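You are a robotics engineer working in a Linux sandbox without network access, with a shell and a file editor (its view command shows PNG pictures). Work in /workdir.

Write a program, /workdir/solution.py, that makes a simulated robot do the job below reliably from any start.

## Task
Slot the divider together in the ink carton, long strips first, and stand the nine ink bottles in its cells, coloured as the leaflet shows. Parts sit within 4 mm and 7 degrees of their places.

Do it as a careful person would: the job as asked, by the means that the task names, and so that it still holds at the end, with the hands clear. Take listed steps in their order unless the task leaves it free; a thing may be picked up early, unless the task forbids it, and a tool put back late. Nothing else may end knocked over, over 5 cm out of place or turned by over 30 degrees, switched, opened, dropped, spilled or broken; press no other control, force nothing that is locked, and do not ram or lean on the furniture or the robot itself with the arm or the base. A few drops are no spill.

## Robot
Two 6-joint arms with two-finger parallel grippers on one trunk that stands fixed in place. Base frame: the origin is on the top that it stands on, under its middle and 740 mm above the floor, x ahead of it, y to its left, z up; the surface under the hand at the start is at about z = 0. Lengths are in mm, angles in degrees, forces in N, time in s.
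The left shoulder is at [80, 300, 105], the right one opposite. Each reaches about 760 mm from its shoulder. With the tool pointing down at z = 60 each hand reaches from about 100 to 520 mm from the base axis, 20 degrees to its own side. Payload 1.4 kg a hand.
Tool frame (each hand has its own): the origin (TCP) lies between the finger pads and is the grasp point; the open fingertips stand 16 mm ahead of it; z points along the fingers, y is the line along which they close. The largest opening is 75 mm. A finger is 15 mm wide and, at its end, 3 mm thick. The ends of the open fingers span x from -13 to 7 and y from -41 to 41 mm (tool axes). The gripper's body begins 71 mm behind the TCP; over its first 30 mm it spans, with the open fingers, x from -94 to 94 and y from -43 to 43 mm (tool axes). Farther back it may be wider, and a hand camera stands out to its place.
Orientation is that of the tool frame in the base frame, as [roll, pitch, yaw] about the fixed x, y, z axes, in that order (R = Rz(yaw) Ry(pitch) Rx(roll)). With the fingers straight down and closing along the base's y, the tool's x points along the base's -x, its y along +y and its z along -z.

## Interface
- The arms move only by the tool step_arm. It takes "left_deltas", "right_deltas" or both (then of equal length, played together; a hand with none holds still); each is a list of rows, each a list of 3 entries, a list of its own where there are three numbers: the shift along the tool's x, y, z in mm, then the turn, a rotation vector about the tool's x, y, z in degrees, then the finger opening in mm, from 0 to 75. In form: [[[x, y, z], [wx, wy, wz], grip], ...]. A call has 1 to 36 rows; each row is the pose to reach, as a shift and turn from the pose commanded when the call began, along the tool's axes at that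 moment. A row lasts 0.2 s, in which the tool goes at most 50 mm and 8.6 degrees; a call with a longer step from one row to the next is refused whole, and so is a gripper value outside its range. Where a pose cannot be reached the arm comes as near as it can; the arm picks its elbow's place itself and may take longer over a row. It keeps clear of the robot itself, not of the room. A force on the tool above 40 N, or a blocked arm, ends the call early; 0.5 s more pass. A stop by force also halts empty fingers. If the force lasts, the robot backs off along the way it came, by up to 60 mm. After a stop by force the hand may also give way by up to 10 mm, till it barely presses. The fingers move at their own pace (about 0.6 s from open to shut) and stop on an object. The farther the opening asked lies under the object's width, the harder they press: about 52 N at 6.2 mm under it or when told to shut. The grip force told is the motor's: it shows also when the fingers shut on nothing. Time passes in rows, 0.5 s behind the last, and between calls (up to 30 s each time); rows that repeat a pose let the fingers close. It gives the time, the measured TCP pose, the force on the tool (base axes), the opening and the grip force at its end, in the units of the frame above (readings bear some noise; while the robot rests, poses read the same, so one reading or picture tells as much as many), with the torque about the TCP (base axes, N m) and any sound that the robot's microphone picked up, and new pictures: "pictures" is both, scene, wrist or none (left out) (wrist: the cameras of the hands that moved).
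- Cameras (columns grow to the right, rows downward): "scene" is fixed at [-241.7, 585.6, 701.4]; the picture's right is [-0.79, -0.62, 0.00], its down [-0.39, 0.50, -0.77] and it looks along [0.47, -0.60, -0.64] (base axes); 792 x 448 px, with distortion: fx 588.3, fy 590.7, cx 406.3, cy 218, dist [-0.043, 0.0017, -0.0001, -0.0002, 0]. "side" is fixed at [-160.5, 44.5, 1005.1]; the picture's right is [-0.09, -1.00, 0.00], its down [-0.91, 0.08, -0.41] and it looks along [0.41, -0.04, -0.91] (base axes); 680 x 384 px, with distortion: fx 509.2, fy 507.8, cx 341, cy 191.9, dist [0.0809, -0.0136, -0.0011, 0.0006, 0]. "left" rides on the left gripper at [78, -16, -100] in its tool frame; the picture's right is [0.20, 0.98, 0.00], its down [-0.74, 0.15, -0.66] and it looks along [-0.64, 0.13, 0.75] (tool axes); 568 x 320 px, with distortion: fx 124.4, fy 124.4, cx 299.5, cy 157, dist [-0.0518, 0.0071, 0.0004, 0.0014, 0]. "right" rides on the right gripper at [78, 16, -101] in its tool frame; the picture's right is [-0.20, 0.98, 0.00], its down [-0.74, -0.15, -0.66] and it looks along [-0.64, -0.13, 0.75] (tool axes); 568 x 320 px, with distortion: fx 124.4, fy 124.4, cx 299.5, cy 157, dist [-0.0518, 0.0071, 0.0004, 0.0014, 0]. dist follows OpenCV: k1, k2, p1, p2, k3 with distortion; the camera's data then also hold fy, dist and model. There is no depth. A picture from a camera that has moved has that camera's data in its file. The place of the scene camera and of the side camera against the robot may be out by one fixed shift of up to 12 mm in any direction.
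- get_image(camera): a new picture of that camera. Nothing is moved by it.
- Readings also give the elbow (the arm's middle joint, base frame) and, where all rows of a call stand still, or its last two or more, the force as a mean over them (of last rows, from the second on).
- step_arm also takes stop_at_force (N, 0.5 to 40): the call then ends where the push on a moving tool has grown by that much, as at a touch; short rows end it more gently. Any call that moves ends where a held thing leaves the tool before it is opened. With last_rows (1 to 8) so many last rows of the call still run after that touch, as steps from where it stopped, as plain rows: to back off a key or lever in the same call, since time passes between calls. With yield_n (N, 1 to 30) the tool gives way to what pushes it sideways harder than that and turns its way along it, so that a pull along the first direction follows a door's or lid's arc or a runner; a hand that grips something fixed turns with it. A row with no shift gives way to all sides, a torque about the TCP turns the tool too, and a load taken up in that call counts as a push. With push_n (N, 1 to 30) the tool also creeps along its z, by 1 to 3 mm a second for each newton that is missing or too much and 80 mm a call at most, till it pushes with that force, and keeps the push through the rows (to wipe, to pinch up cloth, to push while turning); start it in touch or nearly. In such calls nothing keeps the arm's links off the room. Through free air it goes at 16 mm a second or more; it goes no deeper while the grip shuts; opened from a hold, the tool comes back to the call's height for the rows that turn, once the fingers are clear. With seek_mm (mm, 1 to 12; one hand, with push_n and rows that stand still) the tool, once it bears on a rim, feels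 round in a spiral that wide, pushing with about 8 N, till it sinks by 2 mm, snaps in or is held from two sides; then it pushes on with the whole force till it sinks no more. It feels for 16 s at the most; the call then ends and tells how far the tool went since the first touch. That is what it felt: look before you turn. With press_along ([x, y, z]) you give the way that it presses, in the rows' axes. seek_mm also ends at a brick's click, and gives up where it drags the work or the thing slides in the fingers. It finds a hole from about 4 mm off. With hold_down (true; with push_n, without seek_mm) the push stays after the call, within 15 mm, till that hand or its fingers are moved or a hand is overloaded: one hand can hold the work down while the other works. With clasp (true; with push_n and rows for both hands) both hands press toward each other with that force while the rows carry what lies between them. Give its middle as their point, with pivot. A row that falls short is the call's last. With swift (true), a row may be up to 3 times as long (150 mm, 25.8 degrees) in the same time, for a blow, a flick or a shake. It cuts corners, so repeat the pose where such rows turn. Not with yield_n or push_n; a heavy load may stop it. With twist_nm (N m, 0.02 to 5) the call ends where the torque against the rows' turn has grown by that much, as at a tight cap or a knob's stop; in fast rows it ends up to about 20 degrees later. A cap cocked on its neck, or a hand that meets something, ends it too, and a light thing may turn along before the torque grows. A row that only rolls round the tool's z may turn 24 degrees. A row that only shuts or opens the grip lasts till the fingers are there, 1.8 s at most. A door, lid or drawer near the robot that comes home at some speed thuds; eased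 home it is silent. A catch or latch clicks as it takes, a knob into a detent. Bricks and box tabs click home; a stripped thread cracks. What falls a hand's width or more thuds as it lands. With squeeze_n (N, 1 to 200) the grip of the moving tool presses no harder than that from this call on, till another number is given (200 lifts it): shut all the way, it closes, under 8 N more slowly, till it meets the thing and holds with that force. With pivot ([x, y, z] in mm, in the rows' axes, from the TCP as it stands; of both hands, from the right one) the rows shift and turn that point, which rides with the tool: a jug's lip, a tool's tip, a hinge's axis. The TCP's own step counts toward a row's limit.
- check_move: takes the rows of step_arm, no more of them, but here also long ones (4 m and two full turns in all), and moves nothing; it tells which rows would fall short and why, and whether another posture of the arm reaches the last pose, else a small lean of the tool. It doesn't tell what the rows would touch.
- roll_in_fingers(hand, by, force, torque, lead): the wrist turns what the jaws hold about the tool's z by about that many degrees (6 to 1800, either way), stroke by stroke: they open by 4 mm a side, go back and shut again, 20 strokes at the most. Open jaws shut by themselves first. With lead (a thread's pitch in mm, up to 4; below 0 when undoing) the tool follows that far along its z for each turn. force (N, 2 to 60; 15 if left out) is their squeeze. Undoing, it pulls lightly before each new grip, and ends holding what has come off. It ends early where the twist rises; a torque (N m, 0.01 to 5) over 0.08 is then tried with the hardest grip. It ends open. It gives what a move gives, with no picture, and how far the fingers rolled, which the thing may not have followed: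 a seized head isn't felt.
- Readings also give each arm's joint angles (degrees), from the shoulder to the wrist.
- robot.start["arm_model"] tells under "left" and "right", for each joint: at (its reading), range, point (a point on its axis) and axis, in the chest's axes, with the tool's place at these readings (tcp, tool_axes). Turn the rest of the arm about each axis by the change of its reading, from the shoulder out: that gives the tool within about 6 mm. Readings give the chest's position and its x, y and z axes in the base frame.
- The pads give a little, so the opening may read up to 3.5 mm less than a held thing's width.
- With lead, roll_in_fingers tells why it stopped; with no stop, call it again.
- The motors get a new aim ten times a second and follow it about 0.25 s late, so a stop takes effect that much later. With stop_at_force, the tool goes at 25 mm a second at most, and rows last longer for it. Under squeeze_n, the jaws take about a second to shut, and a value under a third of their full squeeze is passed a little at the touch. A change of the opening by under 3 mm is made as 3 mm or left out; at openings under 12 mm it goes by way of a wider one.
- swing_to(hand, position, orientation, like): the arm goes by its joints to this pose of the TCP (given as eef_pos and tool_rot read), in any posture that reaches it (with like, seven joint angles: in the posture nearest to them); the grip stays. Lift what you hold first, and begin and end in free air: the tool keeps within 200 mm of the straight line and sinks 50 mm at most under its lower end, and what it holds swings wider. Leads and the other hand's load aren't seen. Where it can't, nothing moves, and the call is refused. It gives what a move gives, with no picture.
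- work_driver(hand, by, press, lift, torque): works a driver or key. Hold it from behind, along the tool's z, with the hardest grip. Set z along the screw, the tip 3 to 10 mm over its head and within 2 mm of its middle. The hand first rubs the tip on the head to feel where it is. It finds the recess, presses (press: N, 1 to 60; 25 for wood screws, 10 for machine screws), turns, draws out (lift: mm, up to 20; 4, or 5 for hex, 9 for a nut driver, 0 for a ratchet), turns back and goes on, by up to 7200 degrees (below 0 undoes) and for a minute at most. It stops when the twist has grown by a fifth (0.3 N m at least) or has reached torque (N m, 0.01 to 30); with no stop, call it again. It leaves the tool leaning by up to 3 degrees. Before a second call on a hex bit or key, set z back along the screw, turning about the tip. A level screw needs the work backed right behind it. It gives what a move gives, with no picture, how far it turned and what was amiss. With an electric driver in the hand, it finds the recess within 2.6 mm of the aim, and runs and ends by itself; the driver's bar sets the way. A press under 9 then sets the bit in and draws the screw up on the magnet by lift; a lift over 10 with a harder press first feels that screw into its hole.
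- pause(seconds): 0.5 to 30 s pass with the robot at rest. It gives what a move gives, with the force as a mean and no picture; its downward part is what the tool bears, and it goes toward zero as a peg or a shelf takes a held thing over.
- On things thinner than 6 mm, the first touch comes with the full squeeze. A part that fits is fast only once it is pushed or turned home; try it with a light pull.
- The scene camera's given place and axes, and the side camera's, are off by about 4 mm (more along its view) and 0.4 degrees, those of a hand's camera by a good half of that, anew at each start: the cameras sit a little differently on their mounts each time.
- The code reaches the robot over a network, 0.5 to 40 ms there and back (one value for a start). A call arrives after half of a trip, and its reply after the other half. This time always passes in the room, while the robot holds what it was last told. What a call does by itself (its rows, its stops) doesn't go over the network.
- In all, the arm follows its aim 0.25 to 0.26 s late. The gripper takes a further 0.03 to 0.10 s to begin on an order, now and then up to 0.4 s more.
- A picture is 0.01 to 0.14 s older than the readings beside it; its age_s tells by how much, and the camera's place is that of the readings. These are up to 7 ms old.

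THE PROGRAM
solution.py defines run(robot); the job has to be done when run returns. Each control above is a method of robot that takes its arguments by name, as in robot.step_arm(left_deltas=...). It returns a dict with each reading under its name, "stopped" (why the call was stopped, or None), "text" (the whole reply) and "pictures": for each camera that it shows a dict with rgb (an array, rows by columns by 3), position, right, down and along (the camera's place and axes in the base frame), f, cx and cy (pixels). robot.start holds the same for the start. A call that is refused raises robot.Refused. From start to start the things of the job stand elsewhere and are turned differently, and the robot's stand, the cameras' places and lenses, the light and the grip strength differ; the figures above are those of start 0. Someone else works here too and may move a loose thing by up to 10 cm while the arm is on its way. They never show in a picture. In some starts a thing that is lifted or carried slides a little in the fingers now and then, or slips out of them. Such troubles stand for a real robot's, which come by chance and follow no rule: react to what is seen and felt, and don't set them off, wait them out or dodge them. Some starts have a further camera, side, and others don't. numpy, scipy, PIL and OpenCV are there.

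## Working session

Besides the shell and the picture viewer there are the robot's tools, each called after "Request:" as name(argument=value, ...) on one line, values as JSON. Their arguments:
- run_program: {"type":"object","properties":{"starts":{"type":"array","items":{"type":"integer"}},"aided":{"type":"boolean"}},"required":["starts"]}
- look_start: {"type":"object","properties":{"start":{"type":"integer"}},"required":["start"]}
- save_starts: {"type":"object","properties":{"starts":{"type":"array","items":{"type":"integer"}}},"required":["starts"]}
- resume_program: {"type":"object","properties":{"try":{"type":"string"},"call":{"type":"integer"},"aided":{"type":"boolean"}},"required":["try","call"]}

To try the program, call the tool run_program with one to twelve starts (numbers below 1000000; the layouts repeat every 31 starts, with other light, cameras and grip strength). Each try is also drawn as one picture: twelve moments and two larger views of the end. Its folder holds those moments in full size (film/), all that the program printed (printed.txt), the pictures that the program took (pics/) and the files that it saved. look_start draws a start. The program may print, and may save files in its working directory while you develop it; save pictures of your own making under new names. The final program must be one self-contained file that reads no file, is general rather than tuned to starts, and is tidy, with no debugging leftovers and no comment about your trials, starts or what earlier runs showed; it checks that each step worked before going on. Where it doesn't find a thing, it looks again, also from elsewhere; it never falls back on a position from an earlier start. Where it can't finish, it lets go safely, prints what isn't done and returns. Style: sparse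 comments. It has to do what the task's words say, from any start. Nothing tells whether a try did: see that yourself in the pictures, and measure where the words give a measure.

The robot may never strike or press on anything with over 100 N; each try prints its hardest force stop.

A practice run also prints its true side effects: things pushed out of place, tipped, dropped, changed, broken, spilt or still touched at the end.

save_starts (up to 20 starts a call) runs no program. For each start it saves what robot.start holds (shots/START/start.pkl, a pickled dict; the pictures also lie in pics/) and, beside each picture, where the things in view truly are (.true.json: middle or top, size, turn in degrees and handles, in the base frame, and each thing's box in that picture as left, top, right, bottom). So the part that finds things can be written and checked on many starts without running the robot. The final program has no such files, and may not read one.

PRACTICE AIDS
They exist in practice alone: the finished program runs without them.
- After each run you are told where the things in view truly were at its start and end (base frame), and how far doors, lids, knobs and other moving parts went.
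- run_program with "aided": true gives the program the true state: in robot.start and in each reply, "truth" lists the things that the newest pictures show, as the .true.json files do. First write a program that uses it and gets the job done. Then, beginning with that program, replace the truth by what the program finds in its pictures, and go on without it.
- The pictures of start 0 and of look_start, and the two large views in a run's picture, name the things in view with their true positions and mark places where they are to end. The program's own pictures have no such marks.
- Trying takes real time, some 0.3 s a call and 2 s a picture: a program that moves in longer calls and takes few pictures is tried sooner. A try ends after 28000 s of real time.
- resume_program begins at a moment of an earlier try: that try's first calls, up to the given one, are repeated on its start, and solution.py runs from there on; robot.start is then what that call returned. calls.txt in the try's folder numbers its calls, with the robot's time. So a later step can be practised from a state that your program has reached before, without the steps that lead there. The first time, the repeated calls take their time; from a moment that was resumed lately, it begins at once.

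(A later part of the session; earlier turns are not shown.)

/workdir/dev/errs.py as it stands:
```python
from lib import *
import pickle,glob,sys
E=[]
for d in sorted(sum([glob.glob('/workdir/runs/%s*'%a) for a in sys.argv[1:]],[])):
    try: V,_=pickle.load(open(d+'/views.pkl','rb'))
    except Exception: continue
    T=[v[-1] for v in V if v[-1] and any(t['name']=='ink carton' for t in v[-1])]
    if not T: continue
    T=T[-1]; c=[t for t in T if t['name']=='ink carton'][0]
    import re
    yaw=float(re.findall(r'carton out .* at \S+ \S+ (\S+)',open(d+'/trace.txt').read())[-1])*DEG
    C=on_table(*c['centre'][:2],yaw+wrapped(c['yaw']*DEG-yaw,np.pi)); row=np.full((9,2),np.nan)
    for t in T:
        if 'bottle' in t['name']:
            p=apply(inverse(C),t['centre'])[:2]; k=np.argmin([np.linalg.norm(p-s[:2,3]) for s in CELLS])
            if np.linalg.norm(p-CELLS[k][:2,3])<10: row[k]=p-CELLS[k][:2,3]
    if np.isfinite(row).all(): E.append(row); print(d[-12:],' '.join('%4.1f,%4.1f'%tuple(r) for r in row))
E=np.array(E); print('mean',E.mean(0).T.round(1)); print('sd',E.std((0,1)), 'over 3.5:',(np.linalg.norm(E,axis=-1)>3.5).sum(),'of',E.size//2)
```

```bash
cd /workdir; grep -n "PLAN\|NOTE\|CHECK\|SURVEY" runs/030_start233/trace.txt | cut -c1-160; n=$(grep -n "PLAN short" runs/030_start233/trace.txt | tail -1 | cut -d: -f1); sed -n "$n,\$p" runs/030_start233/trace.txt | grep -v "held 0.[89]\|steer" | cut -c1-175 | head -90
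```

```text
9: 125 SURVEY [ 378.85 -225.67   79.9 ] [386.39 -17.52 -66.83] [ 580.48 -335.36] [('bgrgygrgb', 1.4)] r2(511,-200)0.89 g2(214,-246)0.92 g2(448,-367)0.87 g2(381,
10: 131 PLAN long  call 18 right cost 1.9 tilt 10 x -3 pick 180 place -0 way [1. 0. 0.] angle 6 Thing [386.4 -17.5  -1.2]
52: 184 NOTE astray [0. 0. 0.]
56: 186 CHECK True pic 20 0.81
57: 189 PLAN long  call 50 right cost 1.9 tilt 10 x -3 pick 180 place 0 way [-1. -0. -0.] angle 6 Thing [385.9 -17.7  -1.2]
100: 225 NOTE astray [0. 0. 0.]
104: 228 CHECK True pic 32 0.78
106: 229 CHECK True pic 33 0.78
107: 235 PLAN short  call 83 right cost 3.8 tilt 20 x -2 pick 180 place -90 way [-0. -1.  0.] angle 7 Thing [386.8 -16.5  -1.2]
154: 279 CHECK True pic 44 0.95
156: 280 CHECK True pic 45 0.60
158: 281 CHECK True pic 46 0.82
159: 283 PLAN short  call 119 right cost 11.1 tilt 48 x 50 pick 180 place -90 way [-0. -1.  0.] angle 7 Thing [387.2 -15.4  -1.2]
167: 296 NOTE the stand is no longer there
179: 343 SURVEY [ 381.35 -227.38   81.81] [386.95 -13.3  -66.52] [ 580.48 -335.36] [('bgrgygrgb', 1.4)] r2(513,-195)0.89 g2(216,-244)0.92 g2(450,-364)0.87 g2(38
180: 345 PLAN short  call 147 right cost 11.7 tilt 48 x 50 pick 180 place -90 way [-0. -1.  0.] angle 7 Thing [386.9 -13.3  -1.2]
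213: 389 NOTE first edge caught
247: 425 NOTE the short strip does not go down
250: 430 NOTE there is no way on for the short strip
251: 432 NOTE there is no way on for the short strip
252: 433 NOTE there is no way on for the short strip
253: 434 NOTE there is no way on for the short strip
 345 PLAN short  call 147 right cost 11.7 tilt 48 x 50 pick 180 place -90 way [-0. -1.  0.] angle 7 Thing [386.9 -13.3  -1.2]
 355       go#149 rows 26 err -1.0 0.7 -1.7 | 0.1 -0.2 0.6 -0.5 0.0 0.3 F -9.8 -4.8 -3.5
 356   pic 58 stand out 5.6 sup 0.94 n 75 surp 2 at 387.3 -13.1 -66.1 | rel 1.7 66.5 112.4 1.3 -7.5 179.6
 357       go#151 rows 6 err 1.4 0.3 6.6 | -0.1 -0.6 -0.3 0.1 -0.0 -0.5 F 10.2 3.8 2.2
 358   pic 59 stand out 0.9 sup 0.85 n 86 surp 1 at 386.6 -13.5 -66.4 | rel -0.5 69.0 61.6 0.3 1.8 -179.5
 358       go#153 rows 2 err 0.8 0.5 -0.5 | 0.0 -0.0 0.2 -0.4 0.0 -0.2 F 5.2 2.1 1.7
 359       go#154 rows 5 err 2.2 -1.1 6.6 | -0.3 -0.2 -1.0 0.8 -0.2 -0.1 F 0.8 1.8 2.7
 359   pic 60 stand out 1.4 sup 0.68 n 56 surp 3 at 387.1 -14.4 -65.9 | rel 1.3 67.3 39.7 0.4 -0.5 179.3
 360       go#156 rows 2 err 2.1 1.0 2.5 | 0.0 -0.1 -0.4 -0.1 0.1 -0.6 F 2.3 2.2 3.0
 361       go#157 rows 1 err 1.5 1.0 2.1 | -0.0 -0.0 -0.3 -0.1 -0.1 -0.2 F 3.4 1.3 1.4
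 361       go#158 rows 1 err -2.0 -1.2 -2.0 | 0.0 -0.1 0.6 -0.1 -0.0 0.3 F 3.7 1.8 1.7
 362       go#159 rows 1 err 2.8 1.9 3.5 | 0.0 0.2 -1.0 0.1 -0.0 0.0 F -6.7 -2.6 -1.5
 362       go#160 rows 1 err -0.2 -0.1 0.6 | 0.0 -0.2 0.2 -0.1 0.0 0.0 F 3.2 1.7 2.5
 365     grip (0.0,) 3.6
 366   pic 61 held 1.00 0.0 0.0 0.0 0.0 -0.0 -0.0 w 3.6 
 368       go#164 rows 5 err -0.4 -0.3 -3.5 | -0.0 0.5 -0.1 0.2 -0.0 0.0 F -6.4 -2.4 -4.0
 369       go#165 rows 7 err 1.3 2.2 -8.5 | 0.1 0.6 0.9 -1.2 -0.2 -0.4 F 7.1 2.6 0.1
 375       go#167 rows 28 err -0.4 -0.6 -3.5 | -0.2 0.6 -0.3 0.6 -0.6 -0.5 F -0.1 0.7 3.7
 377   pic 62 carton out 2.0 sup 1.00 n 43 surp 0 at 381.5 -227.4 81.8 | rel 26.2 7.7 106.5 -0.7 -0.6 -89.3 | true-est -0.9 -7.3 7.5 tilt 2
 380       go#169 rows 6 err -0.7 -1.6 -0.7 | -0.2 -0.2 0.4 -0.1 0.0 0.5 F -6.5 -1.1 -3.3
 381   pic 63 carton out 0.6 sup 0.65 n 48 surp 0 at 381.7 -227.6 81.8 | rel 25.7 1.2 83.7 5.7 5.1 -90.6 | true-est -0.9 -9.0 5.3 tilt 10
 384       go#171 rows 7 err 3.0 1.2 5.2 | 0.0 -0.2 -0.5 -0.2 -0.1 -0.1 F -0.3 -0.6 4.7
 385       go#172 rows 2 err 2.7 0.8 5.3 | 0.0 -0.6 0.0 -0.7 0.0 -0.1 F -1.3 -1.5 3.5
 386       go#173 rows 1 err 3.2 1.1 4.2 | 0.0 0.0 -0.6 -0.1 0.0 -0.0 F 3.0 0.8 5.2
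 389   pic 64 carton out 0.0 sup 0.30 n 42 surp 1 at 381.7 -227.6 81.8 | rel 27.9 -2.3 74.6 5.3 4.8 -89.6 | true-est -0.9 -7.1 5.4 tilt 9
 389     depths 3.8 -11.2
 389 NOTE first edge caught
 391       go#175 rows 5 err -0.6 0.0 0.7 | 0.1 -0.3 0.3 -0.2 0.2 -0.1 F -0.5 -1.7 -4.1
 394   pic 65 carton out 0.9 sup 1.00 n 48 surp 0 at 382.0 -227.1 82.1 | rel 25.6 2.1 84.8 6.3 6.4 -90.0 | true-est -0.4 -6.8 5.2 tilt 9
 395       go#177 rows 1 err 0.1 0.1 2.3 | 0.0 0.1 -0.7 0.8 0.0 0.1 F 7.2 1.0 2.5
 396       go#178 rows 1 err -0.5 -0.0 -1.2 | 0.0 -0.1 0.4 -0.4 0.0 0.0 F -0.9 -0.3 3.5
 397       go#179 rows 7 err 3.9 -0.3 3.0 | -0.0 -0.0 -0.1 -0.9 0.4 -0.3 F 0.8 -1.0 5.5
 398       go#180 rows 1 err 4.0 -0.1 2.4 | 0.0 0.0 0.1 -1.2 0.5 -0.4 F 0.8 0.0 2.6
 399       go#181 rows 1 err 3.8 -0.1 2.4 | 0.0 0.0 0.0 -1.1 0.4 -0.2 F 0.8 -0.5 1.4
 401   pic 66 carton out 8.1 sup 0.79 n 45 surp 0 at 389.2 -224.6 79.3 | rel 23.4 4.7 69.6 10.1 10.5 -87.0 | true-est 2.0 -10.4 8.4 tilt 6
 401     depths 16.3 -14.6
 403       go#183 rows 5 err -1.6 0.2 -0.9 | 0.1 -0.2 0.4 -0.1 0.0 0.2 F 6.1 1.6 2.3
 404       go#184 rows 1 err 1.3 0.0 1.0 | 0.0 0.0 0.0 -0.4 0.1 -0.1 F 4.0 2.2 1.8
 407       go#185 rows 13 err 0.8 0.2 3.2 | 0.2 -0.4 0.0 -0.3 0.3 -0.3 F 5.5 1.5 1.0
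 408   pic 67 held 0.79 -3.6 0.0 -7.5 0.0 -0.8 0.0 w 3.3 SLID
 409   pic 67 carton out 0.0 sup 0.31 n 49 surp 1 at 389.2 -224.6 79.3 | rel 26.8 -3.3 52.4 2.6 2.7 -89.9 | true-est -1.1 -8.0 15.6 tilt 3
 409     depths 22.5 14.6
 411       go#187 rows 5 err -0.9 -0.4 -0.2 | -0.1 -0.3 0.4 -0.2 -0.1 -0.1 F 5.7 1.8 0.7
 413   pic 68 carton out 2.3 sup 0.91 n 49 surp 2 at 390.8 -224.3 79.9 | rel 25.1 0.2 53.0 3.6 3.5 -90.4 | true-est -0.4 -6.6 14.0 tilt 6
 414       go#189 rows 2 err -3.4 -0.3 -2.1 | 0.1 -0.4 0.6 0.3 -0.2 -0.0 F 5.5 1.6 -0.1
 415       go#190 rows 1 err 0.6 0.1 -0.3 | 0.0 0.2 0.0 -0.3 0.1 -0.2 F -0.7 -0.9 2.3
 417       go#191 rows 9 err 10.0 3.7 20.8 | 0.1 -0.9 -0.4 -3.8 0.5 -0.1 F -1.2 -0.8 8.4
 419   pic 69 carton out 0.0 sup 0.38 n 57 surp 0 at 390.8 -224.3 79.9 | rel 35.3 -13.2 32.3 -3.6 -7.4 -90.2 | true-est -8.6 7.7 21.7 tilt 15
 422       go#193 rows 7 err 9.6 3.2 17.4 | -0.0 -0.7 -0.2 -3.5 0.2 0.1 F -5.9 -1.6 1.1
 425   pic 70 carton out 0.0 sup 0.47 n 59 surp 2 at 390.8 -224.3 79.9 | rel 34.2 -12.0 40.0 -0.2 -4.0 -90.2 | true-est -7.4 6.4 18.0 tilt 12
 425     settled 12.0 7.7 15.0
 425 NOTE the short strip does not go down
 429       go#196 rows 6 err -2.6 -1.1 -1.5 | -0.0 -0.4 0.5 0.2 0.0 0.1 F 0.1 -0.4 -5.7
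 430       go#197 rows 6 err -1.2 -0.1 -0.9 | -0.1 -0.4 0.6 -0.3 -0.4 0.1 F -0.2 0.9 -4.7
 430 NOTE there is no way on for the short strip
 432 NOTE there is no way on for the short strip
 433 NOTE there is no way on for the short strip
 434 NOTE there is no way on for the short strip
 441       go#202 rows 21 err -1.9 -1.1 -2.1 | 0.0 -0.3 0.5 -0.7 1.0 0.6 F 0.1 7.6 -2.6
 445       go#204 rows 8 err -0.3 0.4 0.1 | -0.1 0.1 -0.2 0.7 -0.2 -0.9 F 0.1 -0.4 3.5
 446       go#205 rows 2 err 0.1 -0.4 0.1 | -0.0 0.2 -0.3 0.2 -0.0 -0.0 F 1.1 0.1 3.1
 446       go#206 rows 2 err -0.0 0.2 -0.3 | -0.0 0.1 -0.0 0.1 -0.0 -0.1 F -0.4 -0.4 2.7
 447       go#207 rows 1 err -0.1 0.3 -0.5 | -0.0 0.0 0.1 -0.0 -0.0 -0.1 F -0.3 0.3 2.6
 448       go#208 rows 1 err -0.0 0.2 -0.6 | -0.0 0.1 0.0 -0.0 -0.0 -0.1 F 0.1 0.0 2.9
 448       go#209 rows 1 err 0.3 -0.3 3.1 | -0.0 -0.4 -0.2 0.2 -0.1 -0.1 F -0.2 0.8 4.8
 449       go#210 rows 2 err 1.1 -0.8 4.0 | -0.0 -0.3 -0.2 0.1 -0.4 -0.2 F 0.0 -0.5 5.7
 450       go#211 rows 2 err 1.4 -1.7 4.7 | -0.0 -0.3 -0.5 0.2 -0.4 -0.2 F 0.1 -0.4 5.0
 450     lowered to 231.6 -632.5 12.3
 452     grip (28.0,) 28.5
 453       go#214 rows 7 err -0.0 0.1 -0.9 | 0.0 0.1 0.0 0.0 0.0 -0.0 F 1.8 1.2 -4.5
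 454       go#215 rows 7 err 1.0 -0.3 -0.9 | -0.1 0.6 -0.4 0.4 -0.7 -0.6 F 0.4 0.3 -4.4
 458       go#217 rows 12 err 1.2 1.5 1.3 | -0.0 -0.4 0.0 -0.2 -1.0 -1.4 F 2.5 -3.1 3.4
 458 WORST long 2: 1.3 mm 0 deg short 2: 418.7 mm 1 deg bottle 9: 326.9 mm 0 deg
 458 END
```

```bash
cd /workdir; for s in 214 228 230; do echo == $s; grep "NOTE\|DROP\|ToDrag\|ByBody\|ByCap\|ASIDE" runs/030_start$s/trace.txt | sed 's/NOTE astray//' | cut -c1-80 | tr -s ' ' | tr '\n' ';'; echo; done; grep -c ToDrag runs/030*/trace.txt; grep -c DROP runs/030*/trace.txt | tr '\n' ' '; cd dev;  PYTHONPATH=.:$PYTHONPATH python errs.py 030
```

```text
== 214
 237 [-0. -1. -0.]; 288 [0. 0. 0.]; 471 [-0.3 0.5 0. ]; 521 [ 0.2 -0.9 0. ]; 588 [-2.2 -0.7 -0. ]; 611 DROP in 3.8 s; 616 NOTE FORCED: the held thing left the tool; 776 NOTE the green bottle is not in its seat; 807 PLAN green ByCap call 335 right cost 3.2 tilt -55 x 7 pick 180 place 180 AS; 935 [-1.7 0.6 0.1];1000 [ 2.4 -0.9 0. ];1054 [-3.2 -0. -0. ];1076 [-2.8 -0.1 -0. ];1096 [-0.7 -0.3 -0. ];1152 [-1.2 -0.6 -0. ];1198 [-2.5 0.5 -0. ];1248 [-0.6 1. -0. ];
== 228
 194 [0. 0.5 0. ]; 235 [0. 0.5 0. ]; 395 [0.8 0.2 0. ]; 451 [-2. -0.9 0. ]; 516 [-1.1 -2. 0. ]; 603 [-0.6 0.4 0. ]; 669 [0. 0. 0.]; 696 DROP in 6.8 s; 708 NOTE FORCED: the held thing left the tool; 940 [-1.9 0.5 0. ];1003 [-0.6 -0.5 0. ];1052 [-1.4 0.1 -0. ];
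== 230
 245 [-0. -1.5 -0. ]; 291 [0. 0. 0.]; 442 [-0.5 0.2 0. ]; 487 [0.8 0.6 0.1]; 537 [ 0.7 -0.1 0. ]; 602 [-3. 0.3 -0. ]; 613 [-0.4 0.5 -0. ]; 661 [-3.8 -0.3 -0.1]; 670 [-0. 0.7 -0. ]; 706 NOTE the carton has moved; 747 [-0.2 -0.4 0. ]; 806 [-0. -0. -0.]; 860 [-1.3 1. -0. ]; 917 [-2.3 0.4 -0. ];
runs/030_start214/trace.txt:0
runs/030_start221/trace.txt:0
runs/030_start228/trace.txt:0
runs/030_start229/trace.txt:0
runs/030_start230/trace.txt:0
runs/030_start231/trace.txt:0
runs/030_start232/trace.txt:0
runs/030_start233/trace.txt:0
runs/030_start234/trace.txt:0
runs/030_start235/trace.txt:0
runs/030_start214/trace.txt:1 runs/030_start221/trace.txt:1 runs/030_start228/trace.txt:1 runs/030_start229/trace.txt:1 runs/030_start230/trace.txt:0 runs/030_start231/trace.txt:1 runs/030_start232/trace.txt:1 runs/030_start233/trace.txt:0 runs/030_start234/trace.txt:1 runs/030_start235/trace.txt:1 030_start214  0.8, 0.9 -0.2,-1.0 -2.2,-0.9 -1.0, 0.9  4.0,-1.1  0.0, 0.1 -0.8, 0.9 -1.8, 2.0  0.2, 1.1
030_start221 -0.2, 0.9  0.3,-0.5  0.0, 0.3  1.5, 1.1 -0.7, 2.1  0.9, 1.6  1.1, 0.5 -0.1, 1.5 -1.0,-1.7
030_start228 -1.8, 0.1  0.2, 1.0 -0.8, 0.9  1.0,-0.9 -3.0, 0.9 -4.0,-1.1 -1.2, 0.0 -0.2,-0.0 -0.2,-0.1
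030_start229  0.2,-0.9  2.2,-1.0  0.2, 0.9 -0.0, 2.1  1.0,-1.0  1.0, 0.9  0.8, 0.1  0.8, 2.0  1.8, 1.9
030_start230 -0.4, 0.4 -0.2,-0.9 -0.1,-0.2 -0.2, 1.3  0.1,-1.0 -0.8,-0.4 -2.1, 3.1  0.2, 0.9 -0.7, 1.5
030_start231 -1.0, 0.2  1.3, 1.6  0.9,-0.4 -0.7, 1.3 -0.8, 1.2  0.1, 0.9  1.3, 1.0 -1.7, 1.5  0.2, 1.0
030_start232 -0.6, 0.9 -0.4, 2.1 -1.5, 0.4 -1.0, 1.8  2.1, 1.9  0.0,-0.8 -0.5, 0.7  2.5,-1.2 -0.3, 1.2
030_start234 -0.0,-1.0  0.0, 0.0 -1.0, 0.0  1.0, 0.0  1.0,-1.0 -1.0, 1.0 -0.0, 1.0  1.0,-1.0  0.0, 0.0
030_start235 -0.9,-0.2  1.4,-0.7 -0.8, 0.9  0.1,-1.0 -0.2, 1.0  1.1, 0.3 -1.8, 1.6 -1.2,-0.3 -0.1,-0.0
mean [[-0.4  0.5 -0.6  0.1  0.4 -0.3 -0.3 -0.1 -0. ]
 [ 0.1  0.1  0.2  0.7  0.3  0.3  1.   0.6  0.5]]
sd [1.21 1.03] over 3.5: 3 of 81
```

```bash
cd /workdir/dev; wc -l src/*; cat src/01_geom.py src/02_models.py
```

```text
   132 src/01_geom.py
   130 src/02_models.py
   364 src/03_vision.py
   190 src/04_arm.py
   122 src/05_plan.py
   353 src/06_scene.py
   717 src/07_job.py
  2008 total
"""Builds the divider in the ink carton and stands the nine bottles in it as the leaflet shows.

The fixed cameras give rough places. Every grasp and every insertion is then steered by fitting
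models of the parts to the hand camera's picture. Units are mm and radians.
"""
import contextlib
import functools
import itertools
from collections import Counter, namedtuple

import cv2
import numpy as np
from scipy.ndimage import distance_transform_edt, gaussian_filter1d, maximum_filter
from scipy.spatial import ConvexHull
from scipy.spatial.transform import Rotation

DEG = np.pi / 180
EX, EY, EZ = np.eye(3)

CARTON = np.array([163.0, 145.0, 50.0])
CARD = 4.0
CELL_PITCH = np.array([53.0, 47.0])
STRIP_LENGTH = {"long": 153.0, "short": 135.0}
STRIP_HEIGHT, FLUTE_PITCH = 42.0, 7.7
STAND = np.array([100.0, 170.0, 22.0])
STAND_SLOTS = [("long", -66.0), ("long", -22.0), ("short", 22.0), ("short", 66.0)]
SLOT_FLOOR = 12.0
BOTTLE_RADIUS, BOTTLE_HEIGHT, CAP_RADIUS = 20.0, 79.0, 14.0
LABEL = (17.5, 40.5)
SHEET = np.array([420.0, 297.0])
SHEET_LEAN = 27 * DEG
INKS = ("red", "green", "blue", "yellow")


class Failed(Exception):
    """A step did not work; it may be tried again."""


class Stuck(Exception):
    """The job cannot be finished."""


# ---------------------------------------------------------------- geometry

def rotation(vector):
    return cv2.Rodrigues(np.asarray(vector, float))[0]


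def rotvec(matrix):
    return Rotation.from_matrix(matrix).as_rotvec()


def pose(shift=(0, 0, 0), turn=(0, 0, 0)):
    out = np.eye(4)
    out[:3, :3], out[:3, 3] = rotation(turn), shift
    return out


def on_table(x, y, yaw=0.0):
    return pose((x, y, 0), (0, 0, yaw))


def nudged(frame, twist):
    return frame @ pose(twist[:3], twist[3:])


def between(frame, other):
    """The shift and turn, in the first frame's axes, that lead to the other frame."""
    step = inverse(frame) @ other
    return np.r_[step[:3, 3], rotvec(step[:3, :3])]


def inverse(frame):
    out = np.eye(4)
    out[:3, :3] = frame[:3, :3].T
    out[:3, 3] = -frame[:3, :3].T @ frame[:3, 3]
    return out


def limits(shift, turn):
    return np.r_[np.broadcast_to(shift, 3), np.broadcast_to(turn, 3) * DEG]


def apply(frame, points):
    return np.asarray(points) @ frame[:3, :3].T + frame[:3, 3]


def unit(vectors):
    return vectors / np.maximum(np.linalg.norm(vectors, axis=-1, keepdims=True), 1e-9)


def wrapped(angle, period=2 * np.pi):
    return (angle + period / 2) % period - period / 2


def grid(*axes):
    return np.stack(np.meshgrid(*axes, indexing="ij"), -1).reshape(-1, len(axes))


# A convex solid is a set of planes (n, d) with n.p + d <= 0 inside.
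Solid = namedtuple("Solid", "planes hue")


def hull(points, hue="pale"):
    planes = ConvexHull(np.asarray(points, float)).equations
    return Solid(planes[np.unique(planes.round(5), axis=0, return_index=True)[1]], hue)


def box(low, high, hue="card"):
    normals = np.vstack([np.eye(3), -np.eye(3)])
    return Solid(np.c_[normals, np.r_[-np.asarray(high, float), low]], hue)


def placed(solids, frame, grow=0.0):
    back = inverse(frame)
    return [Solid(s.planes @ back - [0, 0, 0, grow], s.hue) for s in solids]


def cast(eye, rays, solids):
    """First hit of each ray: its length in rays, the solid (-1 for none) and that solid's face."""
    shape, rays = rays.shape[:-1], rays.reshape(-1, 3)
    length, which, face = np.full(len(rays), np.inf), np.full(len(rays), -1), np.full(len(rays), -1)
    for i, solid in enumerate(solids):
        slope = rays @ solid.planes[:, :3].T
        slope[slope == 0] = 1e-12
        cross = -(solid.planes[:, :3] @ eye + solid.planes[:, 3]) / slope
        entries = np.where(slope < 0, cross, -np.inf)
        enter = entries.max(1)
        hit = (enter < np.where(slope > 0, cross, np.inf).min(1)) & (enter > 0) & (enter < length)
        length[hit], which[hit], face[hit] = enter[hit], i, entries.argmax(1)[hit]
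    return length.reshape(shape), which.reshape(shape), face.reshape(shape)


# ---------------------------------------------------------------- models of the things

OUTLINE, BRINK, FLUTES, STRIPE = range(4)
FINGER_LINES = [((7.7, 1.2, 13), (7.7, 5.8, -12)), ((7.7, 7.6, -18), (7.7, 18.9, -45)), ((-60, 3.3, -40), (-8, 0, 13))]
Edges = namedtuple("Edges", "points tangents spans kinds owners")


class Model:
    """Solids, and the lines on them that show in a picture."""

    def __init__(self):
        self.solids, self.lines = [], []

    def add_box(self, low, high, hue="card", axes=(), frame=np.eye(4), trim=3.0):
        low, high = np.array(low, float), np.array(high, float)
        self.solids += placed([box(low, high, hue)], frame)
        for axis in axes:
            for corner in itertools.product(*[(low[k],) if k == axis else (low[k], high[k]) for k in range(3)]):
                end = np.array(corner)
                end[axis] = high[axis]
                self.add_line(apply(frame, corner), apply(frame, end), OUTLINE, trim)

    def add_line(self, start, end, kind, trim):
        length = np.linalg.norm(end - start)
        trim = min(trim, length / 2)
        count = int((length - 2 * trim) / 4.5) + 1
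        for along in np.linspace(trim, length - trim, count):
            tangent = (end - start) / length
            self.lines.append((start + along * tangent, tangent, trim, kind, len(self.solids) - 1))

    def add_strip(self, size, frame):
        half = np.array([STRIP_LENGTH[size], CARD, STRIP_HEIGHT]) / 2
        if size == "long":
            self.add_box(-half, half, "card", (0, 2), frame, trim=6.0)
        else:
            self.add_box(-half, half - 0.2 * EZ, "pale", (0, 2), frame, trim=6.0)
            self.add_box(half * [-1, -1, 1] - 0.2 * EZ, half, "card", (), frame)
        self.add_line(apply(frame, half * [-1, 0, 1]), apply(frame, half * [1, 0, 1]), FLUTES, 10.0)

    def edges(self, eye):
        return Edges(*map(np.array, zip(*self.lines)))


def carton_model(strips=()):
    """The carton with the given (size, frame) strips in it; x is its long way."""
    model = Model()
    x, y, z = CARTON * [0.5, 0.5, 1]
    for turn, (reach, width) in enumerate([(x, y), (y, x)] * 2):
        side = pose(turn=turn * 90 * DEG * EZ)
        model.add_box((reach - CARD, -width, 0), (reach, width, z), axes=(1,), frame=side, trim=5.0)
        model.add_line(*apply(side, [(reach - CARD - 0.3, s * (width - CARD), z) for s in (-1, 1)]), BRINK, 5.0)
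    model.add_box((1 - x, 1 - y, 0), (x - 1, y - 1, CARD))
    for line in CELL_PITCH[1] * np.array([-0.5, 0.5]):
        model.add_line(np.array([8 - x, line, CARD + 0.9]), np.array([x - 8, line, CARD + 0.9]), STRIPE, 5.0)
    model.solids += [solid for size, frame in strips for solid in placed(strip_model(size).solids, frame)]
    return model


def slot_frame(slot):
    return pose((0, STAND_SLOTS[slot][1], SLOT_FLOOR + STRIP_HEIGHT / 2))


def stand_model(slots):
    model = Model()
    model.add_box(STAND * [-0.5, -0.5, 0], STAND * [0.5, 0.5, 1], axes=(0, 1))
    for slot in slots:
        model.add_strip(STAND_SLOTS[slot][0], slot_frame(slot))
    return model


def strip_model(size):
    model = Model()
    model.add_strip(size, np.eye(4))
    return model


def ring(radius, z, count=16):
    angles = np.arange(count) * 2 * np.pi / count
    return np.c_[radius * np.cos(angles), radius * np.sin(angles), np.full(count, z)]


class BottleModel:
    """An ink bottle; its origin is the middle of its foot."""

    SHOULDER = [(20.0, 44.0), (19.3, 49.5), (17.3, 55.0), (14.0, 60.0)]
    # Rims as (radius, height, solid, half the arc in degrees), sides as (radius, height, slope, solid).
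    RIMS = [(19.7, 0.5, 0, 75), (19.85, LABEL[0], 1, 66), (19.85, LABEL[1], 1, 75), (13.2, BOTTLE_HEIGHT, 3, 180)]
    SIDES = ([(20.0, z, 0.0, 0) for z in (3, 7, 11, 15)] + [(13.5, z, 0.0, 3) for z in (65, 69, 73, 77)]
             + [(19.9, 42.5, 0.0, 2), (19.7, 46.5, 0.12, 2), (19.2, 49.5, 0.24, 2), (18.4, 52, 0.36, 2)])

    def __init__(self, ink):
        r = BOTTLE_RADIUS
        self.solids = [hull(np.vstack([ring(*step) for step in steps]), hue) for steps, hue in [
            ([(r, 0), (r, LABEL[0])], ink),
            ([(r, LABEL[0]), (r, LABEL[1])], "pale"),
            ([(r, LABEL[1])] + self.SHOULDER, ink),
            ([(CAP_RADIUS, 60), (CAP_RADIUS, BOTTLE_HEIGHT)], ink)]]

    def edges(self, eye):
        lines = []
        facing = np.arctan2(eye[1], eye[0])
        for radius, z, owner, reach in self.RIMS:
            for a in facing + np.linspace(-reach, reach, 15) * DEG + np.pi * (eye[2] < z < 1):
                out = np.array([np.cos(a), np.sin(a), 0])
                lines.append((radius * out + z * EZ, np.cross(EZ, out), 1.5, OUTLINE, owner))
        for radius, z, slope, owner in self.SIDES:
            cosine = (radius - slope * (eye[2] - z)) / max(np.hypot(eye[0], eye[1]), 1.0)
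            if abs(cosine) < 0.9:
                for a in facing + np.array([-1, 1]) * np.arccos(cosine):
                    out = np.array([np.cos(a), np.sin(a), 0])
                    lines.append((radius * out + z * EZ, unit(EZ - slope * out), 1.5, OUTLINE, owner))
        return Edges(*map(np.array, zip(*lines)))


def hand_solids(opening):
    """Fingers and gripper body in the tool frame."""
    finger = np.array([(x, y, z) for x, z, thick in [(7, 16, 3), (-5, 16, 3), (7, -55, 24), (7, -70, 24),
                                                      (-90, -55, 24), (-90, -70, 24)] for y in (0, thick)], float)
    fingers = [hull((finger + [0, opening / 2, 0]) * [1, side, 1]) for side in (-1, 1)]
    return fingers + [box((-95, -43, -90), (8, 43, -64), "pale")]


def finger_model(opening):
    """The fingers' outlines as the hand's own camera sees them, in the tool frame."""
    model = Model()
    for side in (-1, 1):
        for line in FINGER_LINES:
            model.add_line(*((np.array(line) + [0, opening / 2, 0]) * [1, side, 1])[::-side], BRINK, 2.0)
    return model
```

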